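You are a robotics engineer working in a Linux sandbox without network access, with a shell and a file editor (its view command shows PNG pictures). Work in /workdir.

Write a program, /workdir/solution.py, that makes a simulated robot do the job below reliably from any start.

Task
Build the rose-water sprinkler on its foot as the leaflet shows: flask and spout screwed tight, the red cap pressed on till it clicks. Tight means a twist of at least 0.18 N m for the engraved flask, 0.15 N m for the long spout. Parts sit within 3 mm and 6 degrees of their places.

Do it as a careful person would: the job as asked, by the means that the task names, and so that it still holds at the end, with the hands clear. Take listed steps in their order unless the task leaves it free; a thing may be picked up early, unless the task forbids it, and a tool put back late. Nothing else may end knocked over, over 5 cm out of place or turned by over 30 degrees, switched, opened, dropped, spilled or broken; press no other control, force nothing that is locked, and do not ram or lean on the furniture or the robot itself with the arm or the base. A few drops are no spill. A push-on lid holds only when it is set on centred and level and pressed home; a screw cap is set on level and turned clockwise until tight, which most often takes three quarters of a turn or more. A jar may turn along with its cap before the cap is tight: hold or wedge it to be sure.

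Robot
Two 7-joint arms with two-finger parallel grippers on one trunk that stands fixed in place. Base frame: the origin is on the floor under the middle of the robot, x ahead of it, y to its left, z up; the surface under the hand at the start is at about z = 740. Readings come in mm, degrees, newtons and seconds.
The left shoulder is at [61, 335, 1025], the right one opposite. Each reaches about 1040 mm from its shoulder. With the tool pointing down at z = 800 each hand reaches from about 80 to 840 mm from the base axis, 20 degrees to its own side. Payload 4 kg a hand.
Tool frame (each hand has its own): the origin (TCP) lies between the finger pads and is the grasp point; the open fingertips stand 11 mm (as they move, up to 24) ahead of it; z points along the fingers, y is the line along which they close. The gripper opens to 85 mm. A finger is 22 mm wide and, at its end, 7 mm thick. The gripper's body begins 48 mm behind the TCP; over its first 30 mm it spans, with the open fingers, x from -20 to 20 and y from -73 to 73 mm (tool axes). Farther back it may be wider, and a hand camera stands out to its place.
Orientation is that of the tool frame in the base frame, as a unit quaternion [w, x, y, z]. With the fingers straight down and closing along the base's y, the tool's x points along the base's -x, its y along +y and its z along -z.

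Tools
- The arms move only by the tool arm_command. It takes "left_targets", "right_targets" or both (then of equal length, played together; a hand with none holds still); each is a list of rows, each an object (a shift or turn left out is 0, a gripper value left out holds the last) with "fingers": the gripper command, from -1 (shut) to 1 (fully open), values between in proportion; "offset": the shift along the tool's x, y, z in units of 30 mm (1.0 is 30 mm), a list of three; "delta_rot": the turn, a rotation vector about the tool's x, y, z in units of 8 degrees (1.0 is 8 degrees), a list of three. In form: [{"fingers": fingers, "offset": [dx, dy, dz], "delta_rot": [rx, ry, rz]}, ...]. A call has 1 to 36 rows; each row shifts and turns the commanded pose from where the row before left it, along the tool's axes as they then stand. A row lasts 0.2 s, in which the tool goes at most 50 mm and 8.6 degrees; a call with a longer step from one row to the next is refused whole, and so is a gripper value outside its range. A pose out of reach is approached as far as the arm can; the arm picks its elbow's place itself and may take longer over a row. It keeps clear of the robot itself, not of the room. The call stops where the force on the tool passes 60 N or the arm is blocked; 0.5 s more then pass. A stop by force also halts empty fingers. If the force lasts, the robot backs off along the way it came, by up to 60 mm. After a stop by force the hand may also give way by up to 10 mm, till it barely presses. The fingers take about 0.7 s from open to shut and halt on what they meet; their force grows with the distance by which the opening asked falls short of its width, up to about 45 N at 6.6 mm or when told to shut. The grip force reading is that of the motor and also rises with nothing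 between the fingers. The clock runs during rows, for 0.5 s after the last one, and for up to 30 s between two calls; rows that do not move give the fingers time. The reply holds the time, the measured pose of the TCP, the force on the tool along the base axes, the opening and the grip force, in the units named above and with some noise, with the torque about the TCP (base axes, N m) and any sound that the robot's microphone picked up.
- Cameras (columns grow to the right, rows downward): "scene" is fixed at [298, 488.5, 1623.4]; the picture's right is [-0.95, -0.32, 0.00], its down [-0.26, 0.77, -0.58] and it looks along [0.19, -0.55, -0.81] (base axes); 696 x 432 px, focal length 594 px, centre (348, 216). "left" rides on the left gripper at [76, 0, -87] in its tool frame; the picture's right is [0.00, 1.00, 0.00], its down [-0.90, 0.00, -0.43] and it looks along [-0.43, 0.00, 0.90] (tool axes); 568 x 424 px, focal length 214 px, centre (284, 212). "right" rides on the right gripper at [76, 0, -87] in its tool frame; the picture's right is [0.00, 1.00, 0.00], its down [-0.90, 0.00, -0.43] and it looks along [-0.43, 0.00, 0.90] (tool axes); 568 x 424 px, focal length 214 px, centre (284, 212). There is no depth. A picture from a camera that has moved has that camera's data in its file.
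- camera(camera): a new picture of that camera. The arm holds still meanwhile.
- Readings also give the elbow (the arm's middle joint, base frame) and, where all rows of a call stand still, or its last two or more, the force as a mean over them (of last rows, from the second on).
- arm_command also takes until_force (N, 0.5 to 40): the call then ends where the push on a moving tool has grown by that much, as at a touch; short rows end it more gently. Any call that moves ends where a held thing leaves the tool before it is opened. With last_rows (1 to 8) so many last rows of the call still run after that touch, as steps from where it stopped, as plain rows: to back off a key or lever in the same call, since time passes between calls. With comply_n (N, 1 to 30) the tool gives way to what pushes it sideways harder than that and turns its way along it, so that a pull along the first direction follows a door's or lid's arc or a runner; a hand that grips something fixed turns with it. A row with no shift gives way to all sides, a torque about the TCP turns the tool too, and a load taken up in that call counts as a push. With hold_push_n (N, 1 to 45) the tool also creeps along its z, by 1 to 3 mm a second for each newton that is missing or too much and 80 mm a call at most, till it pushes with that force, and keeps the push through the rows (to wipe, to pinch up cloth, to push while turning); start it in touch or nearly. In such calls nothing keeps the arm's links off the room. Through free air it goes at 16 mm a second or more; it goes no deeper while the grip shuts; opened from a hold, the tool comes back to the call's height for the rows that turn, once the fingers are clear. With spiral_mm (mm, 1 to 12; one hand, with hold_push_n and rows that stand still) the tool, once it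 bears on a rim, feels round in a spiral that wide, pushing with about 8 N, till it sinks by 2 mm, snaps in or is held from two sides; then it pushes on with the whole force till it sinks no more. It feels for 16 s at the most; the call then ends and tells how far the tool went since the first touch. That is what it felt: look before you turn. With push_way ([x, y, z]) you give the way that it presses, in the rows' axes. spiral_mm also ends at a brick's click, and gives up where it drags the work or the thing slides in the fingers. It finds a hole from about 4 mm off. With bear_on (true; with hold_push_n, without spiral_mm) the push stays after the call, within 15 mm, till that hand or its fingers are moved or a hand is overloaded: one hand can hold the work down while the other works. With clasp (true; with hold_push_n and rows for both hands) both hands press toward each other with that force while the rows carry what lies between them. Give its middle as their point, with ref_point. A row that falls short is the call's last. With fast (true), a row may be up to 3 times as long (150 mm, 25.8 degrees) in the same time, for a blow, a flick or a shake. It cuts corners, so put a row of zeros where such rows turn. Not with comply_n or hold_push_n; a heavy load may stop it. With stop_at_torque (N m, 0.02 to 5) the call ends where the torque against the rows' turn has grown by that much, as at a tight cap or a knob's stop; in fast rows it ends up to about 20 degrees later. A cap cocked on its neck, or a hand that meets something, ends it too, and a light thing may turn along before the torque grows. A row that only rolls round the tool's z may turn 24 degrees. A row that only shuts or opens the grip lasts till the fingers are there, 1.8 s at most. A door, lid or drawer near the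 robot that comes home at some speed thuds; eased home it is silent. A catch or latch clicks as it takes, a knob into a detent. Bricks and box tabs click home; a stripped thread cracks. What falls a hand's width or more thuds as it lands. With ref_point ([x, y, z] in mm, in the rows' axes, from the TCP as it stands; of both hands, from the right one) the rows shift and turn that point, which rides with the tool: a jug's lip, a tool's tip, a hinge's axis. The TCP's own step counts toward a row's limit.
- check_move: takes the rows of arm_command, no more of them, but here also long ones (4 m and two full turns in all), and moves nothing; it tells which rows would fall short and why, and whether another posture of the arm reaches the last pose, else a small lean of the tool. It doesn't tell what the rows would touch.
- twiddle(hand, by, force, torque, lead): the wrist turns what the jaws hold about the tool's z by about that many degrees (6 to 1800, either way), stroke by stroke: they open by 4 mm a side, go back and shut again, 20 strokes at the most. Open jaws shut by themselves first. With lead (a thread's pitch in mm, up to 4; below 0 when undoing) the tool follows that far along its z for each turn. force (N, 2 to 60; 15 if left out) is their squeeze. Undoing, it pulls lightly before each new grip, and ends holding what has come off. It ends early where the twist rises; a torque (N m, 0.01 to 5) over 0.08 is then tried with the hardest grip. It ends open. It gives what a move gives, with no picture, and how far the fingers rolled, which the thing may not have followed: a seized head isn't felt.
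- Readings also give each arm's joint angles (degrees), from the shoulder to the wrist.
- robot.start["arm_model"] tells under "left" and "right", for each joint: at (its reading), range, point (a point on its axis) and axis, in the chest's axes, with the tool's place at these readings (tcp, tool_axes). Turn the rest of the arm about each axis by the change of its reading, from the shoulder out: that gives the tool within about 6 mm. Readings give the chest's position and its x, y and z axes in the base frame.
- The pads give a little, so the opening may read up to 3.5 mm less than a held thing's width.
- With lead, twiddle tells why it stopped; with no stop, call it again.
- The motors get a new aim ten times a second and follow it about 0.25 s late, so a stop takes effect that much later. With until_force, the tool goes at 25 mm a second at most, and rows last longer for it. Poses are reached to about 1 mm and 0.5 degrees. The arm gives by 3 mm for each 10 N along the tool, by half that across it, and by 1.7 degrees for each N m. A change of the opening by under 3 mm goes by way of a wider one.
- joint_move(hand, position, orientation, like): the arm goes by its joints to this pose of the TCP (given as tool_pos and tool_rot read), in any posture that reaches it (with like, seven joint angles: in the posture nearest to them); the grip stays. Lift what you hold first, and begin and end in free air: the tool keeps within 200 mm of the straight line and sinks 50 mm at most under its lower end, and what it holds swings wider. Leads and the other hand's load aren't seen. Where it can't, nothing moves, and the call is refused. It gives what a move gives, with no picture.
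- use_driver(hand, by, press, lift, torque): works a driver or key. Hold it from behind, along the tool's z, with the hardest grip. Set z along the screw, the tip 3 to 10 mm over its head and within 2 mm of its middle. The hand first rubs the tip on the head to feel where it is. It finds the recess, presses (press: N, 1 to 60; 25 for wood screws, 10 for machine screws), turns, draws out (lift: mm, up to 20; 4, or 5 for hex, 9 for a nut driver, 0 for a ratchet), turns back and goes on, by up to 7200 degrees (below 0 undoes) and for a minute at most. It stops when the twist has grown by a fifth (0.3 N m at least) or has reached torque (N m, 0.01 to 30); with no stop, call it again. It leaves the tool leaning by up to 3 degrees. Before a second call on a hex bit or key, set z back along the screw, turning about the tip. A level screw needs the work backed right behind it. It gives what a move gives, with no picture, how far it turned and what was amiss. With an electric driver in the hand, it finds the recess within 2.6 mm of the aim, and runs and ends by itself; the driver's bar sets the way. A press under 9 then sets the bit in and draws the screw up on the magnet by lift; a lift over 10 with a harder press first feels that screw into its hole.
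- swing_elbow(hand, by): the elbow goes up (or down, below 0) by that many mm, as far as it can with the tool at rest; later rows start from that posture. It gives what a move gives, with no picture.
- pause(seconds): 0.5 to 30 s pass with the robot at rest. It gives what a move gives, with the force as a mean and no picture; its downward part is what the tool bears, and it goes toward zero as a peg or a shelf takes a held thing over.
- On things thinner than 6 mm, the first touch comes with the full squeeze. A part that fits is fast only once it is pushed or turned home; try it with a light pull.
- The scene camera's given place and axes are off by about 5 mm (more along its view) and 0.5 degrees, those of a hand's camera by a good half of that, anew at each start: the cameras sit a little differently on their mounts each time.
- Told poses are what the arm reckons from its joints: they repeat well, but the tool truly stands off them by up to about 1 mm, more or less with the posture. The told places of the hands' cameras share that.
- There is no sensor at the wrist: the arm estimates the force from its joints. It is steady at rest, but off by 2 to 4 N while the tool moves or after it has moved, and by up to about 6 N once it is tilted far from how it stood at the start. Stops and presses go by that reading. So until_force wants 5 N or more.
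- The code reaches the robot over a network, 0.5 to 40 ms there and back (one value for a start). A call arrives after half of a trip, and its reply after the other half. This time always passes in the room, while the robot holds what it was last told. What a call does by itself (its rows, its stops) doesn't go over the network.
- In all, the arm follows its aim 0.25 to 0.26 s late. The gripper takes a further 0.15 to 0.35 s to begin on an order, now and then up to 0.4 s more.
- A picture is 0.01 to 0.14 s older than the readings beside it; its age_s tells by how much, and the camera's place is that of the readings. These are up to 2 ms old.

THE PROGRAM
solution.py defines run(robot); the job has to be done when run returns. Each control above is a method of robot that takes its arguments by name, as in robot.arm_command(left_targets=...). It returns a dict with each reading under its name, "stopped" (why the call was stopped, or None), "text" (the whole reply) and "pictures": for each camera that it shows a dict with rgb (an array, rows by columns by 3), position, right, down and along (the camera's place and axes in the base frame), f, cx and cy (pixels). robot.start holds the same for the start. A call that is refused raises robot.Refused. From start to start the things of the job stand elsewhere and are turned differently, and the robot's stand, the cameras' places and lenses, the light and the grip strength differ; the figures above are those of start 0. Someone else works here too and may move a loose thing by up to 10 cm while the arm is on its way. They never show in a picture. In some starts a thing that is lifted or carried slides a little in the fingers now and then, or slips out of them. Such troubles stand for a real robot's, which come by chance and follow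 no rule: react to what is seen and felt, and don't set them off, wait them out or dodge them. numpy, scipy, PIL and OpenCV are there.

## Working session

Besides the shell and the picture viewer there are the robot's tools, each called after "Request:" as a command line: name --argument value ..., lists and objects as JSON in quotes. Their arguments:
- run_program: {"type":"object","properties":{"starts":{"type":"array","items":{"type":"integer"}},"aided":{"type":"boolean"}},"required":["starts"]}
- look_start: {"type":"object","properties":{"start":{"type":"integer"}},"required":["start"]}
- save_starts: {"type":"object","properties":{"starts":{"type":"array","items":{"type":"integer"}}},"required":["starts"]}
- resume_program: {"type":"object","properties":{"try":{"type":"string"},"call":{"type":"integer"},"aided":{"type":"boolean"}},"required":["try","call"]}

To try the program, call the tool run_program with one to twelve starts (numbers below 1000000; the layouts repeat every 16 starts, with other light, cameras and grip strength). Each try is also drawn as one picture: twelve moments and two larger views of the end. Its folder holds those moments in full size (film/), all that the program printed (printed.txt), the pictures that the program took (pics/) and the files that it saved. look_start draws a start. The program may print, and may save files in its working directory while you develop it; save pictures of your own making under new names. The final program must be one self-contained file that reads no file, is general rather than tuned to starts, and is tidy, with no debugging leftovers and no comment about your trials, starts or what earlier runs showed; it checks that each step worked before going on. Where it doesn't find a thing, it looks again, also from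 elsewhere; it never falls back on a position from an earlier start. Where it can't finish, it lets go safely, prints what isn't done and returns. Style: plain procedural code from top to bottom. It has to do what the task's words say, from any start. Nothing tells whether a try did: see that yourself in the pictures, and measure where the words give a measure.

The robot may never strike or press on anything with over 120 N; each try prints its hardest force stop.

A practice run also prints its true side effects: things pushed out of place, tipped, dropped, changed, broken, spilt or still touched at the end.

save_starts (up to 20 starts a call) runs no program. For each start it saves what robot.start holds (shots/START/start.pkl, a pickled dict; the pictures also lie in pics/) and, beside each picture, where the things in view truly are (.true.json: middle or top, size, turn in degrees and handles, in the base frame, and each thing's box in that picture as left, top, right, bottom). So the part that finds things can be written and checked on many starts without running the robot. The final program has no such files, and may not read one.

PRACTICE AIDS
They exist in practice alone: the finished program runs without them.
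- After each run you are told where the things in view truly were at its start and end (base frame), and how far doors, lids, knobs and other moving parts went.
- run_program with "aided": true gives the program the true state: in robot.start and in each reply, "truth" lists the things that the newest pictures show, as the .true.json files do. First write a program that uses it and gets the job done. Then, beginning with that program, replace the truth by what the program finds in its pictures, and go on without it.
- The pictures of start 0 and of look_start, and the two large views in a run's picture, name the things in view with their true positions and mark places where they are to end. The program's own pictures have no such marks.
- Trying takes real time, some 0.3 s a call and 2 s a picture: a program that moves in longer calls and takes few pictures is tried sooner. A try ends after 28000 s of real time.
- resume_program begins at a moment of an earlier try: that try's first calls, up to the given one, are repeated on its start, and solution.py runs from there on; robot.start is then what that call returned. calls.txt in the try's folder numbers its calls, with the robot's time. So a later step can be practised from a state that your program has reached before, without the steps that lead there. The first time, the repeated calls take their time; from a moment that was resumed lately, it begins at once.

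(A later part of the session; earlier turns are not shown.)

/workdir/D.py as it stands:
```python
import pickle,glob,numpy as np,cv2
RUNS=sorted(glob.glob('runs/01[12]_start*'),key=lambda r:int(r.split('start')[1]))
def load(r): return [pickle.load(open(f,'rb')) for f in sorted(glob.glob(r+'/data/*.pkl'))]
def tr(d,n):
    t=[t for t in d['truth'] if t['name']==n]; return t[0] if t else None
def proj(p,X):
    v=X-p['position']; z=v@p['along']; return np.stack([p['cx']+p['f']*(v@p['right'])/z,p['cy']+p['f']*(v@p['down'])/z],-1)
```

```bash
cd /workdir && cat src/f_handle.py src/dev.py
```

```text
# ---------------------------------------------------------------- choosing grips

# A hold is a part's place and frame in the tool's frame. Goals are places and frames that a part may be taken to.

def new_hold(part, slant, bite, aside=0.0, waist=None):
    """The part slanted about the closing line, with its waist bite behind the fingertips and aside of their middle."""
    frame = turn([0, 1, 0], slant) @ DOWN
    contact = np.array([aside, 0, tip_reach(part.width) - bite])
    return SimpleNamespace(place=contact - (waist or part.waist) * frame[:, 2], frame=frame)


def tool_poses(hold, places, frames):
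    """Where the tool is when the part in that hold has those places and frames."""
    axes = frames @ hold.frame.T
    return places - axes @ hold.place, axes


def loaded_points(part, hold):
    """Points over the hand and the part that it holds, which may touch the ground."""
    points = hold.place + part_points(part) @ hold.frame.T
    return np.vstack([hand_points(part.width + 16, part.width), np.c_[points, np.full(len(points), -1.0)]])


def stack_goals(job, part):
    frames = board_frame(job.board)[1] @ turn(UP, np.arange(0, 360, 15))
    places = np.tile(stack_pose(job, part.seat).place, (len(frames), 1))
    return SimpleNamespace(places=places, frames=frames, costs=np.zeros(len(frames)), lift=35, on_stack=True)


def board_goals(job, part, leans):
    """Ways to set a part down on the board at one of those leans."""
    middle, axes = board_frame(job.board)
    spots = middle + [axes[:, :2] @ (x, y) for x in (-70, -20, 30, 70) for y in range(-210, 211, 60) if np.hypot(x, y) > 110]
    frames = np.array([turn(UP, yaw) @ turn([0, 1, 0], lean) for yaw in range(0, 360, 20) for lean in leans])
    bases = -part.core * frames[:, :, 2]
    bases[:, 2] = -(frames[:, 2] @ part_points(part).T).min(1)
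    costs = np.tile(np.abs(leans) * (2 / part.steady + 0.1), len(spots) * 18)
    return SimpleNamespace(places=(spots[:, None] + bases).reshape(-1, 3), frames=np.tile(frames, (len(spots), 1, 1)),
                           costs=costs, lift=40, on_stack=False)


def standing_goals(job, part):
    return board_goals(job, part, np.array([0, -1, 1, -0.5, 0.5]) * part.steady)


def lying_goals(job, hand, part, maps):
    """Ways to lay a part down so that the hand can come at it from its top end."""
    lean = min(part.leans[-1], 118)
    goals = board_goals(job, part, [lean, -lean])
    points = hand_points(part.width + 16, part.width)
    holds = [new_hold(part, slant, part.bite * 0.7) for slant in (lean - 58, 58 - lean)]
    goals.costs = np.min([pose_costs(job, hand, *tool_poses(hold, goals.places, goals.frames @ turn(UP, spin)), maps, points, 40)
                          for hold in holds for spin in (0.0, 180.0)], axis=0)
    return goals


def goal_costs(job, hand, part, hold, goals, maps):
    places, axes = tool_poses(hold, goals.places, goals.frames)
    pitches = angle_between(axes[..., 2], -UP)
    costs = np.where(pitches < (100 if goals.on_stack else 72), goals.costs + (pitches / 30) ** 2, np.inf)
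    possible = np.isfinite(costs)
    if possible.any():
        costs[possible] += pose_costs(job, hand, places[possible], axes[possible], maps, loaded_points(part, hold), goals.lift)
    return costs


def grips_on(job, hand, part, pose):
    """The holds in which the hand can take the loose part, each with the best tool pose for it and its cost."""
    upright = pose.axis[2] > 0.99
    frames = frame_about(pose.axis, UP + [1e-3, 0, 0]).T @ turn(UP, np.arange(0, 360, 15 if abs(pose.axis[2]) > 0.7 else 180))
    maps, points, grips = height_maps(job, without=part), hand_points(part.width + 16, part.width), []
    for slant in range(-30, 31, 10) if upright else range(-180, 180, 6):
        for share, aside in [(share, aside) for share in (1, 0.7, 0.45) for aside in (0, -5, 5)]:
            hold = new_hold(part, slant, part.bite * share, aside)
            places, axes = tool_poses(hold, pose.place, frames)
            pitches = angle_between(axes[..., 2], -UP)
            places, axes, pitches = (values[pitches < 70] for values in (places, axes, pitches))
            if len(places):
                costs = pose_costs(job, hand, places, axes, maps, points, approach_height(part, pose))
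                costs += (pitches / 30) ** 2 + 5 * (1 - share) + abs(aside) / 3 + upright * abs(slant) / 5
                best = costs.argmin()
                grips.append(SimpleNamespace(hold=hold, place=places[best], axes=axes[best], cost=costs[best]))
    return [grip for grip in grips if np.isfinite(grip.cost)]


def approach_height(part, pose):
    """How far above its grip the hand is clear of the part."""
    return max((part.height - part.waist) * pose.axis[2], 0) + part.radius * np.linalg.norm(pose.axis[:2]) + part.bite + 20


def plan_grip(job, hand, part, pose):
    """The best grip on a loose part and the goals to take it to; None if there is none.

    An upright part, or the spout, goes straight to the stack. Any other is first stood up on the board,
    and where that can't be done in one go it is first laid down turned round.
    """
    grips, maps = grips_on(job, hand, part, pose), height_maps(job, without=part, stack=False)
    direct = pose.axis[2] > 0.99 or part is SPOUT
    for stage in range(1 if direct else 2):
        goals = stack_goals(job, part) if direct else lying_goals(job, hand, part, maps) if stage else standing_goals(job, part)
        grips.sort(key=lambda grip: grip.cost + (angle_between((goals.frames @ grip.hold.frame.T)[..., 2], -UP).min() / 30) ** 2)
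        totals = []
        for grip in grips[:60]:
            totals.append(grip.cost + goal_costs(job, hand, part, grip.hold, goals, maps).min())
            if np.isfinite(totals).sum() == 8:
                break
        log('plan', part.name, hand, 'stage', stage, 'grips', len(grips), np.array(totals)[:12])  #DEV
        if np.isfinite(totals).any():
            return grips[np.argmin(totals)], goals
    return None


# ---------------------------------------------------------------- handling the parts

def holding(job, hand, part):
    return job.now[hand + "_width"] > 0.4 * part.width


def held_pose(job, hand, hold):
    place, axes = tool_pose(job, hand)
    return SimpleNamespace(place=place + axes @ hold.place, axis=axes @ hold.frame[:, 2])


def rise(job, hand, height):
    place, axes = job.aim[hand] or tool_pose(job, hand)
    return move(job, hand, place + height * UP, axes, step=20)


def let_go(job, hand, part, height):
    set_fingers(job, hand, part.width + 16)
    rise(job, hand, height)


def measure_hold(job, hand, part, hold, view, sway, rise_):
    """The hold as the view shows it, starting from the one expected."""
    pose = judged(part, fit_pose(part, held_pose(job, hand, hold), [view], (10, 7, 4, 3, 2, 2), sway, rise_), [view])
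    place, axes = tool_pose(job, hand)
    axis = pose.axis @ axes
    seen = SimpleNamespace(place=(pose.place - place) @ axes, frame=turn_onto(hold.frame[:, 2], axis) @ hold.frame, merit=pose.merit)
    log('hold', part.name, 'want', hold.place, hold.frame[:, 2] * 57.3, 'seen', seen.place, axis * 57.3, '%.2f' % pose.merit, 'true', true_hold(job, hand, part), 'w', job.now[hand + '_width'])  #DEV
    return seen


def pick_up(job, hand, part, grip):
    """Takes the loose part and lifts it. Returns its hold, or None if the hand is empty."""
    pose = job.loose[part.name]
    lift = approach_height(part, pose)
    set_fingers(job, hand, part.width + 16)
    if not travel(job, hand, grip.place + lift * UP, grip.axes, height_maps(job), hand_points(part.width + 16)):
        return None
    move(job, hand, grip.place, grip.axes, step=5, until_force=8)
    if tool_pose(job, hand)[0][2] - grip.place[2] > 2.5 or abs(set_fingers(job, hand, 0) - part.width) > 5:
        log('missed', part.name, tool_pose(job, hand)[0] - grip.place, job.now[hand + '_width'], job.now['stopped'])  #DEV
        let_go(job, hand, part, lift)
        return None
    log('gripped', part.name, job.now[hand + '_width'], job.now[hand + '_finger_force'], 'pitch %.0f' % angle_between(grip.axes[:, 2], -UP), job.now['time'])  #DEV
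    hold = measure_hold(job, hand, part, grip.hold, take_view(job, hand), 2, 0.5)  #DEV
    hold = grip.hold
    rise(job, hand, 30)
    return hold if holding(job, hand, part) else None


def carry(job, hand, part, hold, goals):
    """Carries the held part to just over the best of the goals. Returns that goal's place and frame, or None."""
    costs = goal_costs(job, hand, part, hold, goals, height_maps(job, without=part, stack=not goals.on_stack))
    best = costs.argmin()
    if not np.isfinite(costs[best]):
        return None
    place, axes = tool_poses(hold, goals.places[best], goals.frames[best])
    if not travel(job, hand, place + goals.lift * UP, axes, height_maps(job, without=part), loaded_points(part, hold)):
        return None
    return goals.places[best], goals.frames[best]


def put_down(job, hand, part, hold, goals):
    """Sets the held part down on the board at one of the goals, or else right where it is."""
    goal = carry(job, hand, part, hold, goals)
    if goal is not None and holding(job, hand, part):
        hold = measure_hold(job, hand, part, hold, take_view(job, hand), 10, 3)
    if holding(job, hand, part):
        place, axes = tool_pose(job, hand)
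        drop = held_pose(job, hand, hold).place[2] - TABLE_Z
        move(job, hand, place - drop * UP, axes, step=3, until_force=6)
        log('put down', part.name, held_pose(job, hand, hold), job.now['stopped'])  #DEV
    job.loose[part.name] = held_pose(job, hand, hold)
    job.loose[part.name].merit = 0
    let_go(job, hand, part, part.height + 20)


def set_on(job, hand, part, hold):
    """Lowers the held part onto its stud and keeps hold of it. True if it went on."""
    for _ in range(3):
        goal = carry(job, hand, part, hold, stack_goals(job, part))
        if goal is None or not holding(job, hand, part):
            return False
        view = take_view(job, hand)
        refit_board(job, hand, view)
        seen = measure_hold(job, hand, part, hold, view, 4, 1.5)
        hold.place, hold.frame = seen.place, seen.frame
        over, axes = tool_poses(hold, stack_pose(job, part.stud + 4).place, goal[1])
        rest = over[2] - (part.stud + 4 - part.seat - part.proud)
        move(job, hand, over, axes, step=10)
        move(job, hand, np.append(over[:2], rest - 5), axes, step=3, until_force=6)
        log('lowered', part.name, 'above rest %.1f' % (tool_pose(job, hand)[0][2] - rest), job.now[hand + '_force'], extra(job.now))  #DEV
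        if holding(job, hand, part) and tool_pose(job, hand)[0][2] > rest + 2.5:
            send(job, hand, [{}] * 5, hold_push_n=8, spiral_mm=5, push_way=(-UP @ axes).tolist())
            log('spiral', part.name, 'above rest %.1f' % (tool_pose(job, hand)[0][2] - rest), job.now[hand + '_force'], extra(job.now))  #DEV
        if not holding(job, hand, part):
            return False
        if tool_pose(job, hand)[0][2] < rest + 2.5:
            return True
        rise(job, hand, 30)
    return False


def grip_on_stack(job, hand, part, hold, spin=0):
    """Brings the open hand to that hold on a part of the stack, so that it can turn by spin from there."""
    goals, points = stack_goals(job, part), hand_points(part.width + 16, part.width)
    maps = height_maps(job, stack=False)
    costs = sum(pose_costs(job, hand, *tool_poses(hold, goals.places, turn(UP, angle) @ goals.frames), maps, points) for angle in (0, spin))
    place, axes = tool_poses(hold, goals.places[costs.argmin()], goals.frames[costs.argmin()])
    over = np.append(place[:2], max(place[2], BOARD_Z + part.seat + part.height + 45))
    maps = np.maximum(height_maps(job), widened(part_heights(part, stack_pose(job, part.seat + part.proud))))
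    return np.isfinite(costs.min()) and travel(job, hand, over, axes, maps, points) and move(job, hand, place, axes, step=5, until_force=8)


def screw_down(job, hand, part, hold):
    """Screws the part that was set on down to its seat. Returns how far it turned, or None if it did not tighten."""
    straight = new_hold(part, 0, part.bite)
    set_fingers(job, hand, part.width + 16)
    axes = tool_pose(job, hand)[1]
    if angle_between(axes[:, 2], -UP) < 12:
        frame = turn_onto(axes @ straight.frame[:, 2], stack_pose(job, 0).axis) @ axes @ straight.frame
        move(job, hand, *tool_poses(straight, stack_pose(job, part.seat + part.proud).place, frame), step=5)
    else:
        rise(job, hand, part.height - part.waist + 45)
        straight.place[2] -= part.proud
        if not grip_on_stack(job, hand, part, straight):
            return None
    turned = 0
    for _ in range(3):
        job.now = job.robot.twiddle(hand=hand, by=1500, force=20, torque=0.3 if part is FLASK else 0.12, lead=1.5)
        job.aim[hand] = None
        turned += job.now["fingers rolled"]
        log('twiddle', part.name, tool_pose(job, hand)[0], extra(job.now), true_turn(job, hand, part))  #DEV
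        if job.now["stopped"]:
            return turned if "twist" in job.now["stopped"] else None
    return None


def twist_felt(job, hand):
    readings = []
    for _ in range(6):
        job.now = job.robot.pause(seconds=0.5)
        readings.append(job.now[hand + "_moment"][2])
    log('   Mz', ' '.join('%.2f' % r for r in readings), 'mean %.3f' % np.mean(readings), job.now[hand + '_force'])  #DEV
    return np.mean(readings)


def tighten(job, hand, part):
    """Grips the spout by its wide base and turns it on."""
    hold = new_hold(part, 40, 7, waist=17)
    set_fingers(job, hand, 45)
    rise(job, hand, part.height - part.waist + 45)
    if not grip_on_stack(job, hand, part, hold, -45):
        return False
    twist_felt(job, hand)
    log('bulb', set_fingers(job, hand, 0), job.now[hand + '_finger_force'])
    twist_felt(job, hand)
    middle = stack_pose(job, part.seat).place
    for _ in range(5):
        place, axes = job.aim[hand] or tool_pose(job, hand)
        move(job, hand, middle + turn(UP, -8) @ (place - middle), turn(UP, -8) @ axes)
        twist_felt(job, hand)
        log('   turned', true_turn(job, hand, part), extra(job.now))  #DEV
    set_fingers(job, hand, 45)
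    twist_felt(job, hand)
    rise(job, hand, 120)
    return True


def press_home(job, hand, part):
    """Presses the cap that was set on till it clicks: in the grip, or else with the shut fingertips."""
    way = (-UP @ tool_pose(job, hand)[1]).tolist()
    for force in (13, 17):
        if not job.clicked:
            send(job, hand, [{}] * 5, hold_push_n=force, push_way=way)
            log('press', force, tool_pose(job, hand)[0], job.now[hand + '_force'], extra(job.now))  #DEV
    let_go(job, hand, part, 40)
    return job.clicked


def fit_part(job, part):
    """Finds a loose part, takes it to the stack and fastens it there. True if it is seen to be in its place."""
    swap = False
    for attempt in range(10):
        if part.name not in job.loose and not search(job, part, attempt):
            continue
        hand = HANDS[int(job.loose[part.name].place[1] < 0) ^ swap]
        if not work_with(job, hand) or not confirm(job, hand, part):
            continue
        pose = job.loose[part.name]
        plan = plan_grip(job, hand, part, pose)
        swap = plan is None and not swap
        hold = plan and pick_up(job, hand, part, plan[0])
        if not hold:
            continue
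        job.clicked = False
        if not plan[1].on_stack:
            put_down(job, hand, part, hold, plan[1])
            continue
        if not set_on(job, hand, part, hold):
            put_down(job, hand, part, hold, standing_goals(job, part))
            continue
        del job.loose[part.name]
        if part in (FLASK, SPOUT):
            if screw_down(job, hand, part, hold) is None or part is SPOUT and not tighten(job, hand, part):
                return False
        elif part is CAP:
            if not press_home(job, hand, part):
                return False
        else:
            let_go(job, hand, part, 40)
        return seen_on_stack(job, hand, part)
    return False


def run(robot):
    job = SimpleNamespace(robot=robot, now=robot.start, aim=dict.fromkeys(HANDS), cameras={}, board=None,
                          arms={hand: read_arm(robot.start, hand) for hand in HANDS},
                          bare=np.zeros(MAP_SHAPE, np.float32), loose={}, ruled_out=[], built=[FOOT], clicked=False)
    begin(job)  #DEV
    if find_board(job) and all(survey(job, hand) for hand in HANDS):
        for part in PARTS:
            log('=====', part.name, job.now['time'])  #DEV
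            if not fit_part(job, part):
                break
            job.built.append(part)
    if job.board is not None:
        for hand in HANDS:
            park(job, hand)
    missing = [part.name for part in PARTS[len(job.built) - 1:]]
    print("Not done: " + ", ".join(missing) if missing else "The sprinkler is built.")


import pickle as _pk, os as _os
np.set_printoptions(precision=1, suppress=True, linewidth=200)
_LOG = open('log.txt', 'w')
def log(*a):
    print(*a, file=_LOG, flush=True)
_N = [0]
_T = {}
def _upd(tr):
    for t in tr or []: _T[t['name']] = t
def keep(job, hand, reply):
    _N[0] += 1
    _os.makedirs('data', exist_ok=True)
    pic = dict(reply['pictures'][hand]); pic['png'] = cv2.imencode('.png', pic.pop('rgb'))[1]
    _upd(reply.get('truth'))
    cam = job.cameras.get(hand)
    _pk.dump(dict(hand=hand, pic=pic, truth=reply.get('truth'), pose=tool_pose(job, hand), width=job.now[hand + '_width'], time=job.now['time'],
                  camera=cam, board=job.board, loose=job.loose, built=len(job.built)), open('data/%03d.pkl' % _N[0], 'wb'))
    log('pic', _N[0], hand, 't', job.now['time'])
def begin(job):
    for h in HANDS: keep(job, h, job.robot.start)
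    _upd(job.robot.start.get('truth'))
def extra(r):
    keys = ('time', '_tool_', '_force:', '_moment', '_width', '_joint angles', '_elbow', 'chest', 'joints allow', 'mean force')
    return ' | '.join(l[:150] for l in r['text'].split('\n') if not any(k in l.split(':')[0] + ':' for k in keys))
def told(job, part, pose):
    if pose is None: return 'None'
    s = 'mid %s tilt %.0f az %.0f merit %.2f' % (pose.place + pose.axis * part.height / 2, angle_between(pose.axis, UP), np.degrees(np.arctan2(pose.axis[1], pose.axis[0])), pose.merit)
    t = _T.get(part.name)
    return s + (' TRUE %s tilt %s' % (t['centre'], t['tilt']) if t else '')
def true_hold(job, hand, part):
    t = _T.get(part.name)
    if not t: return ''
    p, R = tool_pose(job, hand)
    return 'mid', (np.array(t['centre']) - p) @ R, 'tilt', t['tilt']
def true_turn(job, hand, part):
    if 'truth' not in job.robot.start: return ''
    _upd(job.robot.camera(camera=hand).get('truth'))
    t = _T.get(part.name)
    return 'TRUE', t['centre'], 'yaw', t['yaw'], 'tilt', t['tilt'], 'flask yaw', _T['engraved flask']['yaw']
```

```bash
cd /workdir && cat src/c_view.py src/d_parts.py
```

```text
# ---------------------------------------------------------------- pictures

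# A tone is a pixel's log(red / green), log(green / blue) and log brightness.
GAMMA = 2.2
TO_TONES = np.array([[1, 0, 1 / 3], [-1, 1, 1 / 3], [0, -1, 1 / 3]], np.float32) / GAMMA
WOOD_TONE = np.array([0.23, 0.38, 4.9], np.float32)
EDGE_WEIGHTS = np.diag([1.0, 1.0, 0.5])


def light_of(picture, gains=1.0):
    """The picture in linear light, slightly smoothed."""
    return cv2.GaussianBlur((picture["rgb"].astype(np.float32) * np.float32(gains) + 6) ** GAMMA, (0, 0), 0.7)


def white_balance(picture):
    """Gains for red, green and blue that give the table's wood its usual tone."""
    tones = np.log(light_of(picture)).reshape(-1, 3) @ TO_TONES
    red, yellow, light = tones.T
    wood = tones[(red > 0.1) & (red < 0.42) & (yellow > np.maximum(red, 0.2)) & (yellow < 0.8) & (light > 4)]
    if len(wood) < 2000:
        return np.ones(3)
    return np.exp((WOOD_TONE - np.median(wood, axis=0)) @ np.linalg.inv(TO_TONES) / GAMMA)


def ramp(values, none, full):
    return np.clip((values - none) / (full - none), 0, 1)


def colour_maps(tones):
    """How well each pixel suits each colour of the parts, and the bare table or board."""
    red, yellow, light = np.moveaxis(tones, -1, 0)
    ground = cv2.morphologyEx(light, cv2.MORPH_OPEN, np.ones((5, 5)))
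    lines = cv2.GaussianBlur(light - ground, (0, 0), 2.5)
    grey = ramp(red, 0.5, 0.38) * ramp(yellow, 0.65, 0.5) * ramp(red + yellow, -0.3, -0.1)
    dark = grey * np.maximum(ramp(ground, 4.1, 3.7), ramp(red + yellow, 0.55, 0.4) * ramp(ground, 5.0, 4.7))
    scales = grey * ramp(ground, 5.1, 4.7) * ramp(lines, 0.06, 0.16)
    amber = ramp(yellow, 0.52, 0.7)
    brass = np.maximum(amber * ramp(red, 0.75, 0.5), ramp(light, 5.3, 5.45))
    wood = ramp(abs(red - 0.26), 0.16, 0.11) * ramp(abs(yellow - 0.4), 0.19, 0.14) * (1 - scales) * (1 - dark)
    return {"amber": amber, "brass": brass, "flutes": brass, "red": ramp(red, 0.7, 0.85) * ramp(red - yellow, 0, 0.3),
            "blue": ramp(red + yellow, 0, -0.4), "dark": dark * ramp(lines, 0.35, 0.15), "hole": ramp(light, 4.9, 4.2),
            "scales": scales, "bare": np.maximum(wood, board_red(tones) * (red < 0.8))}


def board_red(tones):
    red, yellow = tones[..., 0], tones[..., 1]
    return (red - yellow > 0.1) & (red > 0.25) & (tones[..., 2] > 3.2)


def camera_pose(view, mount=None):
    """The camera's place and axes, corrected by the shift and turn with which it sits on its mount."""
    mount = view.camera.mount if mount is None else mount
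    return view.place + view.axes @ mount[:3], view.axes @ Rotation.from_rotvec(mount[3:], degrees=True).as_matrix()


def project(view, points, mount=None):
    place, axes = camera_pose(view, mount)
    local = (points - place) @ axes
    return view.centre + view.focal * local[..., :2] / np.maximum(local[..., 2:], 1.0)


def sample(image, pixels):
    """The image's values at a table of pixel places; zero outside it."""
    pixels = np.clip(np.atleast_2d(pixels), -9, 9999).astype(np.float32)
    values = cv2.remap(image, pixels.reshape(-1, *pixels.shape[-2:]), None, cv2.INTER_LINEAR)
    return values.reshape(pixels.shape[:-1] + image.shape[2:])


def laid_flat(view, image, heights):
    """An image of the view as it lies on the height map's cells at those heights."""
    return sample(image.astype(np.float32), project(view, np.dstack([map_places(), np.zeros(MAP_SHAPE) + heights])))


def new_view(job, hand, picture):
    """A hand camera's picture with its tones and a mask of what the hand does not hide."""
    view = SimpleNamespace(camera=job.cameras[hand], place=np.array(picture["position"], float), focal=picture["f"],
                           axes=np.array([picture["right"], picture["down"], picture["along"]], float).T,
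                           centre=np.array([picture["cx"], picture["cy"]]) - 0.5)
    view.light = light_of(picture, view.camera.gains)
    view.tones = np.log(view.light) @ TO_TONES
    view.colours = colour_maps(view.tones)
    view.open = np.zeros(view.tones.shape[:2], np.float32)
    view.open[2:-2, 2:-2] = 1
    place, axes = tool_pose(job, hand)
    half = job.now[hand + "_width"] / 2
    tip = tip_reach(2 * half)
    boxes = [[(-12, 12), (half, half + 9), (tip + 1, tip - 38)], [(-18, 18), (half - 4, half + 30), (tip - 40, -62)],
             [(-20, 20), (0, 75), (-48, -95)]]
    for box in boxes:
        for side in (1, -1):
            pixels = project(view, place + box_points(*box, 200) * [1, side, 1] @ axes.T)
            cv2.fillConvexPoly(view.open, cv2.convexHull(np.rint(pixels).astype(np.int32)), 0)
    return view


def find_edges(view, points, tangents, reach, weights, inlaid=None):
    """Seeks the strongest change of tone across a model's outline, near each of its points.

    Returns the edges' pixels, the outline's normals there and the edges' strengths. With one row of
    weights only a rise of that mix of tones toward the outline's right counts. At inlaid points the
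    edge is the first bright line from the left.
    """
    pixels = project(view, points)
    along = unit(project(view, points + 0.1 * tangents) - pixels)
    normals = along[:, ::-1] * [-1, 1]
    offsets = np.arange(-reach - 1.5, reach + 1.6, 0.5)
    lines = pixels[:, None] + offsets[:, None] * normals[:, None]
    light = sum(sample(view.light, lines + shift * along[:, None]) for shift in (-1, 0, 1)) + 1
    if inlaid is not None:
        light[inlaid] = np.maximum.accumulate(light[inlaid], axis=1)
    change = (light[:, 4:] - light[:, :-4]) / light.mean(1, keepdims=True) @ TO_TONES @ np.transpose(weights)
    change = np.maximum(change[..., 0], 0) if len(weights) == 1 else np.linalg.norm(change, axis=-1)
    free = sample(view.open, lines) > 0.99
    peaks = (change[:, 1:-1] >= change[:, :-2]) & (change[:, 1:-1] > change[:, 2:]) & free[:, :-6] & free[:, 6:]
    merit = peaks * np.sqrt(change[:, 1:-1]) * np.exp(-0.5 * (offsets[3:-3] / reach) ** 2)
    rows, best = np.arange(len(pixels)), merit.argmax(1)
    before, peak, after = (change[rows, best + k] for k in range(3))
    shift = offsets[best + 3] + np.clip(0.25 * (after - before) / np.maximum(2 * peak - before - after, 1e-6), -0.5, 0.5)
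    return pixels + shift[:, None] * normals, normals, peak * (merit[rows, best] > 0) * free[:, len(offsets) // 2]


# ---------------------------------------------------------------- the board and the cameras' mounts

def search_board(views):
    """The pose of the red board with the socket in it, roughly; None if the views do not show it."""
    votes = sum(laid_flat(view, view.open * (2.0 * board_red(view.tones) - 1), BOARD_Z) for view in views)
    inner, outer, socket = (cv2.boxFilter(np.clip(votes, -1, 1), -1, tuple(int(2 * h / MAP_CELL) | 1 for h in half[::-1]),
                                          normalize=False, borderType=cv2.BORDER_CONSTANT)
                            for half in (RED_HALF, RED_HALF + 40, (42, 42)))
    match = (2 * inner - outer - 4 * socket) / (4 * RED_HALF.prod() / MAP_CELL ** 2)
    cell = np.unravel_index(match.argmax(), MAP_SHAPE)
    return np.append(map_places()[cell], np.zeros(3)) if match[cell] > 0.6 and socket[cell] < 0 else None


def board_frame(board):
    """The middle of the board's top and its axes; a board's pose is its x, y and rotation vector."""
    return np.array([board[0], board[1], BOARD_Z]), Rotation.from_rotvec(board[2:], degrees=True).as_matrix()


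def board_outline(eye):
    """Points and tangents along which the red of the board ends as seen from the eye, all in the board's frame."""
    rim = np.array([[1, 1], [1, -1], [-1, -1], [-1, 1]]) * RED_HALF
    socket = turn(UP, np.arange(0, 360, 60))[:, :2, 0] * SOCKET_RADIUS
    points, tangents = [], []
    for corners, count in ((rim, 24), (socket, 10)):
        for a, b in zip(corners, np.roll(corners, -1, 0)):
            far_wall = corners is socket and (eye[:2] - a) @ (a + b) < 0
            points.append(np.c_[a + np.linspace(0.08, 0.92, count)[:, None] * (b - a), np.full(count, SOCKET_HEIGHT * far_wall)])
            tangents.append(np.tile(np.append(unit(b - a), 0), (count, 1)))
    return np.vstack(points), np.vstack(tangents)


def fit_board(views, board, reaches, calibrate=False):
    """Fits the board's pose to its edges in the views of one camera, and that camera's mount too if asked.

    Returns the pose and how many of the edge points agree with it, for each view.
    """
    camera, start, tilt = views[0].camera, board, 0.5 if calibrate else 0.02
    for reach in reaches:
        middle, axes = board_frame(board)
        found = []
        for view in views:
            points, tangents = board_outline((camera_pose(view)[0] - middle) @ axes)
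            pixels, normals, strength = find_edges(view, middle + points @ axes.T, tangents @ axes.T, reach, [[1, -1, 0]])
            keep = (strength > 0.1) & board_red(sample(view.tones, pixels + 3 * normals))
            trust = np.where(np.linalg.norm(points, axis=1) < 60, 1.0, 0.5)
            found.append((view, points[keep], pixels[keep], (normals * trust[:, None])[keep]))

        def misses(values):
            middle, axes = board_frame(values[:5])
            mount = values[5:] if calibrate else camera.mount
            errors = [np.sum((project(view, middle + points @ axes.T, mount) - pixels) * normals, 1)
                      for view, points, pixels, normals in found]
            return np.concatenate(errors + [(values[:5] - start) / [50, 50, tilt, tilt, 20], mount / [10, 10, 10, 1, 1, 1]])

        fit = least_squares(misses, np.append(board, camera.mount if calibrate else []), loss="cauchy", f_scale=reach / 8)
        board = fit.x[:5]
        if calibrate:
            camera.mount = fit.x[5:]
    fit_board.last = (fit.fun[:-11], found)  #DEV
    return board, np.sum(abs(fit.fun[:-11]) < 0.5) / len(views)


# ---------------------------------------------------------------- finding the parts

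def frame_about(axis, toward):
    """Rows x, y, z of a frame whose z is the axis and whose x leans toward the given direction."""
    side = unit(np.cross(axis, toward) + [1e-6, 2e-6, 0])
    return np.array([np.cross(side, axis), side, axis])


def radius_at(part, heights):
    side = part.profile[np.argmax(part.profile[:, 0] > 0) - 1:]
    return np.interp(heights, side[:, 0], side[:, 1], left=0, right=0)


def part_points(part, step=9.0):
    """Points over a part's surface, in its own frame."""
    lengths = np.append(0, np.cumsum(np.linalg.norm(np.diff(part.profile, axis=0), axis=1)))
    along = np.union1d(lengths, np.arange(0, lengths[-1], step))
    heights, radii = (np.interp(along, lengths, column)[:, None, None] for column in part.profile.T)
    return (radii * turn(UP, np.arange(0, 360, 15))[:, :, 0] + heights * UP).reshape(-1, 3)


def unhidden(part, points, eye):
    """Which points of a part, in its own frame, the part does not hide from the eye."""
    steps = points[:, None] + np.geomspace(2, 90, 24)[:, None] * unit(eye - points)[:, None]
    return (np.linalg.norm(steps[..., :2], axis=-1) > radius_at(part, steps[..., 2]) - 0.3).all(1)


def seen_shape(part, pose, view):
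    """What shows of a part: its outline and colour borders as points and tangents, and its faces.

    The faces come as points, the areas that they stand for in the picture, and their colours.
    """
    eye = camera_pose(view)[0] - pose.place
    frame = frame_about(pose.axis, eye)
    eye = frame @ eye
    z, r = part.profile.T
    dz, dr = np.diff(z), np.diff(r)
    angles = np.arange(0, 360, 10)
    outward = turn(UP, angles)[:, :, 0]
    facing = dz[:, None] * (outward @ eye - r[:-1, None]) - (dr * (eye[2] - z[:-1]))[:, None]
    front = facing > 0
    vague, scales = np.isin(part.colours, ("flutes", "scales")), part.colours == "scales"
    border = (part.colours[1:] != part.colours[:-1])[:, None] & front[1:] & front[:-1]
    ridge = ((dz[1:] * dr[:-1] > dr[1:] * dz[:-1]) & ~(vague[1:] & vague[:-1]))[:, None] & (front[1:] != front[:-1])
    k, j = np.nonzero((border | ridge) & (np.arange(36) % np.ceil(12 / r[1:-1, None]) == 0))
    points = [r[k + 1, None] * outward[j] + z[k + 1, None] * UP]
    tangents = [np.cross(UP, outward[j]) * np.where(scales[k], 1, -1)[:, None]]
    inlaid = (scales[k] | scales[k + 1]) & border[k, j]
    for k in np.nonzero(front.any(1) & ~front.all(1) & ~vague)[0]:
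        grazing = np.degrees(np.arccos(np.clip((r[k] + dr[k] * (eye[2] - z[k]) / dz[k]) / eye[0], -1, 1)))
        count = int(np.hypot(dz[k], dr[k]) / 2.5 + 0.6)
        for out in turn(UP, [grazing, -grazing])[:, :, 0]:
            along = dr[k] * out + dz[k] * UP
            points.append(r[k] * out + z[k] * UP + (np.arange(count)[:, None] + 0.5) / max(count, 1) * along)
            tangents.append(np.tile(unit(along), (count, 1)))
    points, tangents = np.vstack(points), np.vstack(tangents)
    inlaid, shown = np.pad(inlaid, (0, len(points) - len(inlaid))), unhidden(part, points, eye)
    k, j = np.nonzero(front)
    share = 0.2 + 0.3 * (j % 3)
    faces = (r[k] + share * dr[k])[:, None] * outward[j] + (z[k] + share * dz[k])[:, None] * UP
    areas = facing[k, j] * (r[k] + share * dr[k]) * unhidden(part, faces, eye)
    return SimpleNamespace(points=points[shown] @ frame, tangents=tangents[shown] @ frame, inlaid=inlaid[shown],
                           faces=faces @ frame, areas=areas, colours=part.colours[k])


def fit_pose(part, pose, views, reaches, sway, rise):
    """Draws a part's pose onto the edges in the views.

    sway and rise are how far its axis may be expected to turn and its height to change.
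    """
    first, middle = pose, part.core
    prior = np.diag(3 / np.array([50, 50, rise, sway, sway]))
    for reach in reaches:
        across = frame_about(pose.axis, UP)[:2]
        rows, errors, counts = [], [], []
        for view in views:
            shape = seen_shape(part, pose, view)
            points = pose.place + shape.points
            edges, normals, strength = find_edges(view, points, shape.tangents, reach, EDGE_WEIGHTS, shape.inlaid)
            pixels, lever = project(view, points), shape.points - middle * pose.axis
            moves = list(np.eye(3)) + [np.cross(np.radians(a), lever) for a in across]
            slopes = np.stack([np.sum((project(view, points + 0.1 * m) - pixels) * normals, 1) * 10 for m in moves], 1)
            trust = ramp(strength, 0.04, 0.25)
            rows.append(np.c_[slopes, trust])
            errors.append(np.sum((edges - pixels) * normals, 1))
            counts.append(sample(view.open, pixels) > 0.99)
        (slopes, trust), errors = np.hsplit(np.vstack(rows), [5]), np.concatenate(errors)
        drift = pose.place + middle * pose.axis - first.place - middle * first.axis
        wanted = -prior @ np.append(drift, np.degrees(across @ np.cross(first.axis, pose.axis)))
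        step = np.zeros(5)
        for scale in (reach, reach / 2, reach / 4, reach / 4):
            weights = np.sqrt(trust[:, 0]) / (1 + ((errors - slopes @ step) / scale) ** 2)
            step = np.linalg.lstsq(np.vstack([slopes * weights[:, None], prior]), np.append(errors * weights, wanted), rcond=None)[0]
        axis = Rotation.from_rotvec(step[3:] @ across, degrees=True).apply(pose.axis)
        pose = SimpleNamespace(place=pose.place + step[:3] + middle * (pose.axis - axis), axis=axis)
    pose.support = np.sum(trust[:, 0] * np.exp(-(errors - slopes @ step) ** 2)) / max(np.concatenate(counts).sum(), 20)
    return pose


def colour_match(part, pose, views):
    """How well the views show the part's colours where that pose puts them, from 0 to 1."""
    matched, total = 0.0, 0.0
    for view in views:
        shape = seen_shape(part, pose, view)
        pixels = project(view, pose.place + shape.faces)
        shares = shape.areas / shape.areas.sum() * sample(view.open, pixels)
        for colour in set(shape.colours):
            area = shares * (shape.colours == colour)
            weight = np.sqrt(area.sum())
            matched += area @ sample(view.colours[colour], pixels) / max(weight, 1e-6)
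            total += weight
    return matched / max(total, 0.8)


def ground(job, places):
    """The height of the table, the board or its socket under places."""
    middle, axes = board_frame(job.board)
    local = (places[..., :2] - middle[:2]) @ axes[:2, :2]
    socket = abs(local @ turn(UP, [30, 90, 150])[:, :2, 0].T).max(-1) < SOCKET_RADIUS * np.cos(np.pi / 6)
    return np.where((abs(local) < BOARD_HALF).all(-1), BOARD_Z + SOCKET_HEIGHT * socket, TABLE_Z)


def likely_places(job, part, views):
    """Where patches of the part's colours and size show with bare ground round them, the best first."""
    heights = ground(job, map_places()) + part.core
    layers = sum(laid_flat(view, np.dstack([np.max([view.colours[name] for name in part.marks], 0), view.colours[part.marks[0]],
                                            view.colours["bare"], view.open]) * view.open[..., None], heights) for view in views)
    inner, middle, outer = (cv2.filter2D(layers, -1, area / area.sum()) for area in map(disc, part.radius + np.array([0, 12, 45])))
    inner, middle, outer = (means / (means[..., 3:] + 0.2) for means in (inner, middle, outer))
    merit = (np.minimum(inner[..., 0], 4 * inner[..., 1]) - 0.4 * middle[..., 0]) * (outer[..., 2] + 0.3)
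    offsets = map_places() - job.board[:2]
    merit /= 1 + np.linalg.norm(np.maximum(abs(offsets) - BOARD_HALF - 100, 0), axis=-1) / 100
    for place in [job.board] + job.ruled_out:
        merit[np.linalg.norm(map_places() - place[:2], axis=-1) < 36] = 0
    places = []
    while merit.max() > 0.15 and len(places) < 4:
        cell = np.unravel_index(merit.argmax(), MAP_SHAPE)
        places.append(np.append(map_places()[cell], heights[cell]))
        log('   peak', part.name, places[-1], '%.2f' % merit.max())  #DEV
        merit[np.linalg.norm(map_places() - places[-1][:2], axis=-1) < part.radius + 12] = 0
    return places


def showing(views, point):
    """Those of the views that show a point, the nearest first."""
    views = [view for view in views if sample(view.open, project(view, point))[0] > 0.99]
    return sorted(views, key=lambda view: np.linalg.norm(view.place - point))


def judged(part, pose, views):
    pose.merit = colour_match(part, pose, views) * pose.support
    return pose


def core_of(part, pose):
    return pose.place + part.core * pose.axis


def rested(job, part, core):
    """How a part that is the right way up rests with its core over a place; a flat one may lean down a step."""
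    if part.height > part.radius:
        return SimpleNamespace(place=np.append(core[:2], ground(job, core)), axis=UP)
    around = turn(UP, np.arange(0, 360, 5))[:, :, 0]
    downhill = -unit((ground(job, core + around * (part.radius + 4)) - ground(job, core)) @ around)
    frames = turn(np.cross(UP, downhill), np.arange(0, 56, 2))
    points = (part_points(part, 1.0) - part.core * UP) @ frames.transpose(0, 2, 1)
    heights = (ground(job, core + points) - points[..., 2]).max(1)
    best = heights.argmin() if heights.min() < heights[0] - 0.8 else 0
    axis = frames[best, :, 2]
    return SimpleNamespace(place=np.append(core[:2], heights[best]) - part.core * axis, axis=axis)


def locate(job, part, views):
    """The pose, standing or fallen, that best explains a loose part in the views; None if none does."""
    found = []
    for core in likely_places(job, part, views):
        near = showing(views, core)[:3]
        if not near:
            continue
        reaches = np.maximum(np.array([9, 7, 5, 3, 2, 1, 1]) * near[0].focal / np.linalg.norm(near[0].place - core), 2).round()
        standing = rested(job, part, core)
        for some in (reaches[:3], reaches[2:]):
            fitted = fit_pose(part, standing, near, some, 0.5, 2)
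            standing = rested(job, part, core_of(part, fitted))
        standing.merit = 1.15 * judged(part, fitted, near).merit
        axes = [turn(UP, yaw) @ turn([0, 1, 0], lean) @ UP for lean in part.leans
                for yaw in np.arange(0, 360 if lean < 180 else 1, min(45, 700 / part.height))]
        guesses = sorted((SimpleNamespace(place=core - part.core * axis, axis=axis) for axis in axes),
                         key=lambda guess: -colour_match(part, guess, near))
        fallen = [judged(part, fit_pose(part, guess, near, reaches, 15, 4), near) for guess in guesses[:3]]
        found += [standing] + [pose for pose in fallen if pose.axis[2] < 0.6]
        log('   fits', ['%.0f:%.2f' % (angle_between(f.axis, UP), f.merit) for f in [standing] + fallen])  #DEV
    best = max(found, key=lambda pose: pose.merit, default=None)
    return best if best and best.merit > 0.2 else None
```

```bash
cd /workdir && cat src/e_look.py; cat V.py; cat t10.py
```

```text
# ---------------------------------------------------------------- what stands where

def stack_pose(job, height):
    """The pose of a part that stands over the foot, at that height above the board."""
    middle, axes = board_frame(job.board)
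    return SimpleNamespace(place=middle + height * axes[:, 2], axis=axes[:, 2])


def part_heights(part, pose, step=3.0):
    """A height map of one part alone."""
    along = np.arange(0, part.height + 0.1, part.height / np.ceil(part.height / step))
    centres, radii = pose.place + along[:, None] * pose.axis, radius_at(part, along)
    tops = centres[:, 2] + radii * np.linalg.norm(pose.axis[:2])
    heights = np.zeros(MAP_SHAPE, np.float32)
    for i in np.argsort(tops):
        row, column = np.rint((centres[i, :2] - MAP_CORNER) / MAP_CELL).astype(int)
        cv2.circle(heights, (int(column), int(row)), int(radii[i] / MAP_CELL + 0.7), tops[i], -1)
    return heights


def clutter_heights(job, known):
    """Heights to allow for wherever the table has not been seen bare; beyond the board they rise like the leaflet."""
    ahead = map_places()[..., 0] - job.board[0]
    covered = (job.bare < 0.5) & (ground(job, map_places()) == TABLE_Z) & (ahead > -BOARD_HALF[0])
    covered &= cv2.dilate(known, disc(10)) == 0
    covered = cv2.morphologyEx(covered.astype(np.uint8), cv2.MORPH_OPEN, disc(7))
    covered = cv2.erode(cv2.dilate(covered, disc(40)), disc(36))
    depth = MAP_CELL * np.cumsum(covered * (ahead > BOARD_HALF[0]), axis=0)
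    return TABLE_Z + covered * np.minimum(65 + 1.8 * depth, 275)


def height_maps(job, without=None, stack=True):
    """Widened height maps of all that is known to stand on the table, less one loose part."""
    middle, axes = board_frame(job.board)
    loose = {part.name: part_heights(part, job.loose[part.name]) for part in PARTS if part.name in job.loose}
    layers = [ground(job, map_places()), clutter_heights(job, sum(loose.values(), np.zeros(MAP_SHAPE)))]
    layers += [heights for name, heights in loose.items() if without is None or name != without.name]
    layers += [part_heights(PEG, SimpleNamespace(place=middle + axes[:, :2] @ place, axis=UP)) for place in PEG_PLACES]
    layers += [part_heights(part, stack_pose(job, part.seat)) for part in job.built if stack]
    return widened(np.max(layers, axis=0))


def pose_costs(job, hand, places, axes, maps, points, lift=0.0):
    """How awkward each tool pose is, when reached from lift above; infinite if out of reach or not clear of things."""
    arm = job.arms[hand]
    joints, costs = postures(arm, places, axes, np.array(job.now[hand + "_joint angles"]))
    if lift:
        costs += postures(arm, places + lift * UP, axes, joints)[1] / 2
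    wrists = places - arm.hand * axes[..., 2]
    costs[(wrists[:, 1] * arm.side < -150) | (np.linalg.norm(wrists[:, :2], axis=1) < 260)] = np.inf
    possible = np.isfinite(costs)
    margins = clearance(maps, points, places[possible], axes[possible])
    costs[possible] += np.where(margins > 0, 24 / np.maximum(margins, 1), np.inf)
    return costs


# ---------------------------------------------------------------- looking

def take_view(job, hand):
    reply = job.robot.camera(camera=hand)  #DEV
    keep(job, hand, reply)  #DEV
    return new_view(job, hand, reply["pictures"][hand])  #DEV
    return new_view(job, hand, job.robot.camera(camera=hand)["pictures"][hand])


def note_bare(job, views):
    for view in views:
        job.bare = np.maximum(job.bare, laid_flat(view, view.colours["bare"] * view.open, ground(job, map_places())))


def go_empty(job, hand, place, axes):
    return travel(job, hand, np.array(place, float), axes, height_maps(job), hand_points(85))


def park(job, hand):
    side = job.arms[hand].side
    place = np.array([330, side * 470, 1020])
    return np.linalg.norm(tool_pose(job, hand)[0] - place) < 20 or go_empty(job, hand, place, tool_axes(side * 60))


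def work_with(job, hand):
    """Gets the other hand out of the way, and takes the board's pose as this hand's camera has it."""
    parked = park(job, other_hand(hand))
    job.board = job.cameras[hand].board
    return parked


def other_hand(hand):
    return HANDS[1 - HANDS.index(hand)]


def views_from(job, hand, stations):
    """Views from stations over the board: how far ahead of the foot, how far to the hand's side, how high, and the yaw."""
    side, views = job.arms[hand].side, []
    if job.now[hand + "_width"] < 80:
        set_fingers(job, hand, 85)
    for ahead, aside, height, yaw in stations:
        place = np.append(job.board[:2] + [ahead, side * aside], BOARD_Z + height)
        axes = tool_axes(side * yaw)
        if go_empty(job, hand, raised(job.arms[hand], place, axes, 0), axes):
            views.append(take_view(job, hand))
            note_bare(job, views[-1:])
    return views


def note_parts(job, views, parts):
    """Notes where the views show those loose parts, unless they were seen better before."""
    for part in parts:
        pose = locate(job, part, views) if views else None
        if pose and (part.name not in job.loose or pose.merit > job.loose[part.name].merit):
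            job.loose[part.name] = pose
        log('noted', part.name, told(job, part, pose))  #DEV


def find_board(job):
    """Finds the board roughly, in the start's pictures or else from other places."""
    views = []
    for hand in HANDS:
        picture = job.robot.start["pictures"][hand]
        job.cameras[hand] = SimpleNamespace(mount=np.zeros(6), gains=white_balance(picture))
        views.append(new_view(job, hand, picture))
    job.board = search_board(views)
    for ahead, aside in ((420, 150), (320, 260), (520, 200)):
        if job.board is not None:
            break
        for hand in HANDS:
            move(job, hand, np.array([ahead, job.arms[hand].side * aside, 1080.0]))
            views.append(take_view(job, hand))
        job.board = search_board(views[-4:])
    if job.board is None:
        return False
    note_bare(job, views)
    for camera in job.cameras.values():
        camera.board = job.board
    return True


def survey(job, hand):
    """Looks over the hand's side of the table, and learns from the socket how its camera sits."""
    if not work_with(job, hand):
        return False
    wide = views_from(job, hand, SURVEY_STATIONS[0])
    for extra in (0, 40, 80):
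        close = views_from(job, hand, [(0, 0, height, yaw + extra) for height, yaw in ((233, 20), (133, 20), (133, 140), (133, 260))])
        if len(close) < 3:
            continue
        job.cameras[hand].mount = np.zeros(6)
        board, agreeing = fit_board(close, job.board, (14, 8, 4, 2, 2), calibrate=True)
        log('calibrated', hand, board, agreeing, job.cameras[hand].mount)  #DEV
        if agreeing > 45:
            job.board = job.cameras[hand].board = board
            note_parts(job, wide + close, PARTS)
            return True
    return False


def refit_board(job, hand, view):
    """Takes the board's pose anew from one view, if the view shows enough of it."""
    for reaches in ((4, 2), (24, 12, 6, 3, 2)):
        board, agreeing = fit_board([view], job.board, reaches)
        log('   board', board - job.board, agreeing)  #DEV
        if agreeing > 30:
            job.board = job.cameras[hand].board = board
            return


def look_closely(job, hand, part):
    """Two views of a loose part from near by, from well different sides."""
    core, views, yaws = core_of(part, job.loose[part.name]), [], []
    if job.now[hand + "_width"] < 80:
        set_fingers(job, hand, 85)
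    choices = np.array([(yaw, pitch, distance) for yaw in range(0, 360, 15) for pitch in (0, -20, 20)
                        for distance in (90, 120, 150, 190)], float)
    axes = np.array([tool_axes(yaw, pitch) for yaw, pitch, _ in choices])
    places = core + 20 * UP - 25 * axes[..., 0] - choices[:, 2:] * axes[..., 2]
    maps, points = height_maps(job), hand_points(85)
    for _ in range(4):
        costs = pose_costs(job, hand, places, axes, maps, points + [0, 0, 0, 15]) + choices[:, 2] / 20 + abs(choices[:, 1]) / 8
        for yaw in yaws:
            costs += np.maximum(110 - abs((choices[:, 0] - yaw + 180) % 360 - 180), 0) / 10
        best = costs.argmin()
        if len(views) == 2 or not np.isfinite(costs[best]):
            break
        yaws.append(choices[best, 0])
        if travel(job, hand, places[best], axes[best], maps, points):
            views.append(take_view(job, hand))
    note_bare(job, views)
    return views


def search(job, part, attempt):
    """Looks over the whole table for a part, from other places at each attempt."""
    for hand in HANDS:
        if work_with(job, hand):
            note_parts(job, views_from(job, hand, SURVEY_STATIONS[attempt % len(SURVEY_STATIONS)]), [part])
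    job.ruled_out = []
    return part.name in job.loose


def confirm(job, hand, part):
    """Looks closely at a loose part. True once it is seen well, at the place that was looked at."""
    for _ in range(3):
        views = look_closely(job, hand, part)
        expected = core_of(part, job.loose.pop(part.name))
        pose = locate(job, part, views) if views else None
        log('close', part.name, len(views), told(job, part, pose))  #DEV
        if pose is None:
            break
        job.loose[part.name] = pose
        if pose.merit > 0.38 and np.linalg.norm(core_of(part, pose) - expected) < 40:
            return True
    job.loose.pop(part.name, None)
    job.ruled_out = [expected]
    return False


def seen_on_stack(job, hand, part):
    """Whether a look from above shows the part in its place on the stack."""
    wanted = stack_pose(job, part.seat)
    axes = np.array([tool_axes(yaw) for yaw in range(0, 360, 15)])
    places = wanted.place + (part.height + 45) * UP - 20 * axes[..., 0]
    if job.now[hand + "_width"] < 60:
        set_fingers(job, hand, 85)
    maps = np.maximum(height_maps(job), widened(part_heights(part, wanted)))
    for _ in range(2):
        costs = pose_costs(job, hand, places, axes, maps, hand_points(85))
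        best = costs.argmin()
        if np.isfinite(costs[best]) and travel(job, hand, places[best], axes[best], maps, hand_points(85)):
            view = take_view(job, hand)
            refit_board(job, hand, view)
            wanted = stack_pose(job, part.seat)
            pose = judged(part, fit_pose(part, wanted, [view], (6, 4, 2, 2), 2, 1), [view])
            miss = np.linalg.norm(core_of(part, pose) - core_of(part, wanted))
            log('on stack', part.name, 'miss %.1f' % miss, told(job, part, pose))  #DEV
            if pose.merit > 0.3 and miss < 4:
                return True
        apart = angle_between(axes[..., 0], axes[best, :, 0]) > 80
        places, axes = places[apart], axes[apart]
    return False
import glob
from D import *
import sys
log=print; import os; GAM=float(os.environ.get("GAM",1))
for f in sorted(glob.glob('src/[a-z]_*.py')): exec(compile(open(f).read(),f,'exec'))
np.set_printoptions(precision=2,suppress=True,linewidth=200)
def mkjob(D):
    job=SimpleNamespace(cameras={d['hand']:SimpleNamespace(mount=np.zeros(6),gains=white_balance(d['pic'])) for d in D[:2]},ruled_out=[])
    return job
def mkview(job,d):
    h=d['hand']; x,y,z,w=Rotation.from_matrix(d['pose'][1]).as_quat()
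    job.now={h+'_tool_pos':d['pose'][0],h+'_tool_rot':[w,x,y,z],h+'_width':d['width']}
    v=new_view(job,h,d['pic']); v.d=d; v.rgb=d['pic']['rgb']; return v
def calibrated(r):
    D=load(r); job=mkjob(D); V=[mkview(job,d) for d in D]
    b=search_board(V[:2]); job.boards={}
    for h in HANDS:
        job.boards[h],n=fit_board([v for v in V if v.d['hand']==h and v.d['tag']=='foot'],b,(14,8,4,2,2),True)
    return job,V
def tile(v,part,pose,half=60,size=280,text='',draw=True):
    c=project(v,pose.place+pose.axis*part.height/2); s=size/(2*half)
    M=np.array([[s,0,size/2-s*c[0]],[0,s,size/2-s*c[1]]])
    im=cv2.warpAffine(v.rgb[:,:,::-1],M,(size,size),flags=cv2.INTER_CUBIC)
    if draw:
        q=project(v,pose.place+seen_shape(part,pose,v).points)*s+M[:,2]
        for x,y in q: cv2.circle(im,(int(x*16),int(y*16)),14,(0,255,0),-1,cv2.LINE_AA,4)
    cv2.putText(im,text,(3,12),0,.42,(0,255,255),1); return im
def sheet(ims,cols,out='v/a.png'):
    ims=list(ims)
    while len(ims)%cols: ims.append(ims[0]*0)
    cv2.imwrite(out,np.vstack([np.hstack(ims[i:i+cols]) for i in range(0,len(ims),cols)]))
BY={p.name:p for p in PARTS}
def load2(r):
    D=[]
    for f in sorted(glob.glob(r+'/data/*.pkl')):
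        d=pickle.load(open(f,'rb')); d['n']=int(f[-7:-4]); D.append(d)
    return D
def view2(d):
    if 'rgb' not in d['pic']: d['pic']['rgb']=cv2.imdecode(d['pic']['png'],1)
    job=SimpleNamespace(cameras={d['hand']:d['camera']},board=d['board'],ruled_out=[],loose=d['loose'])
    v=mkview(job,d); return job,v
exec(open('V.py').read())
log=lambda *a:None
import re
ims=[]
for r in sorted(glob.glob(sys.argv[1])):
    D={d['n']:d for d in load2(r)}; n=None
    for l in open(r+'/log.txt'):
        if l.startswith('pic'): n=int(l.split()[1])
        if l.startswith('gripped'): first=True
        if l.startswith('hold'):
            name=l[5:l.index(' want')]; part=BY[name]
            m=[np.array(x.split(),float) for x in re.findall(r'\[([^\],]*)\]',l)[:2]]
            if first: want=m
            d=D[n]; job,v=view2(d); p,R=d['pose']
            pose=SimpleNamespace(place=p+R@want[0],axis=R@unit(want[1]))
            f=judged(part,fit_pose(part,pose,[v],(10,7,4,3,2,2),6,8),[v])
            mid=(f.place+f.axis*part.height/2-p)@R; t=tr(d,name); tm=(np.array(t['centre'])-p)@R
            wm=want[0]+unit(want[1])*part.height/2
            ax=(f.axis@R-unit(want[1]))*57.3
            if first: ref=(mid,tm,ax)
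            print(r[-2:],'%-5s'%name.split()[1],'ref ' if first else 'hov ','seen-want',(mid-wm).round(1),'true-want',(tm-wm).round(1),'ax',ax.round(0),'%.2f'%f.merit,'' if first else 'DIFF seen %s true %s'%((mid-ref[0]).round(1),(tm-ref[1]).round(1)))
            if not first: ims.append(tile(v,part,f,70,260,r[-2:]+' %d'%n))
            first=False
sheet(ims[:30],6)
```

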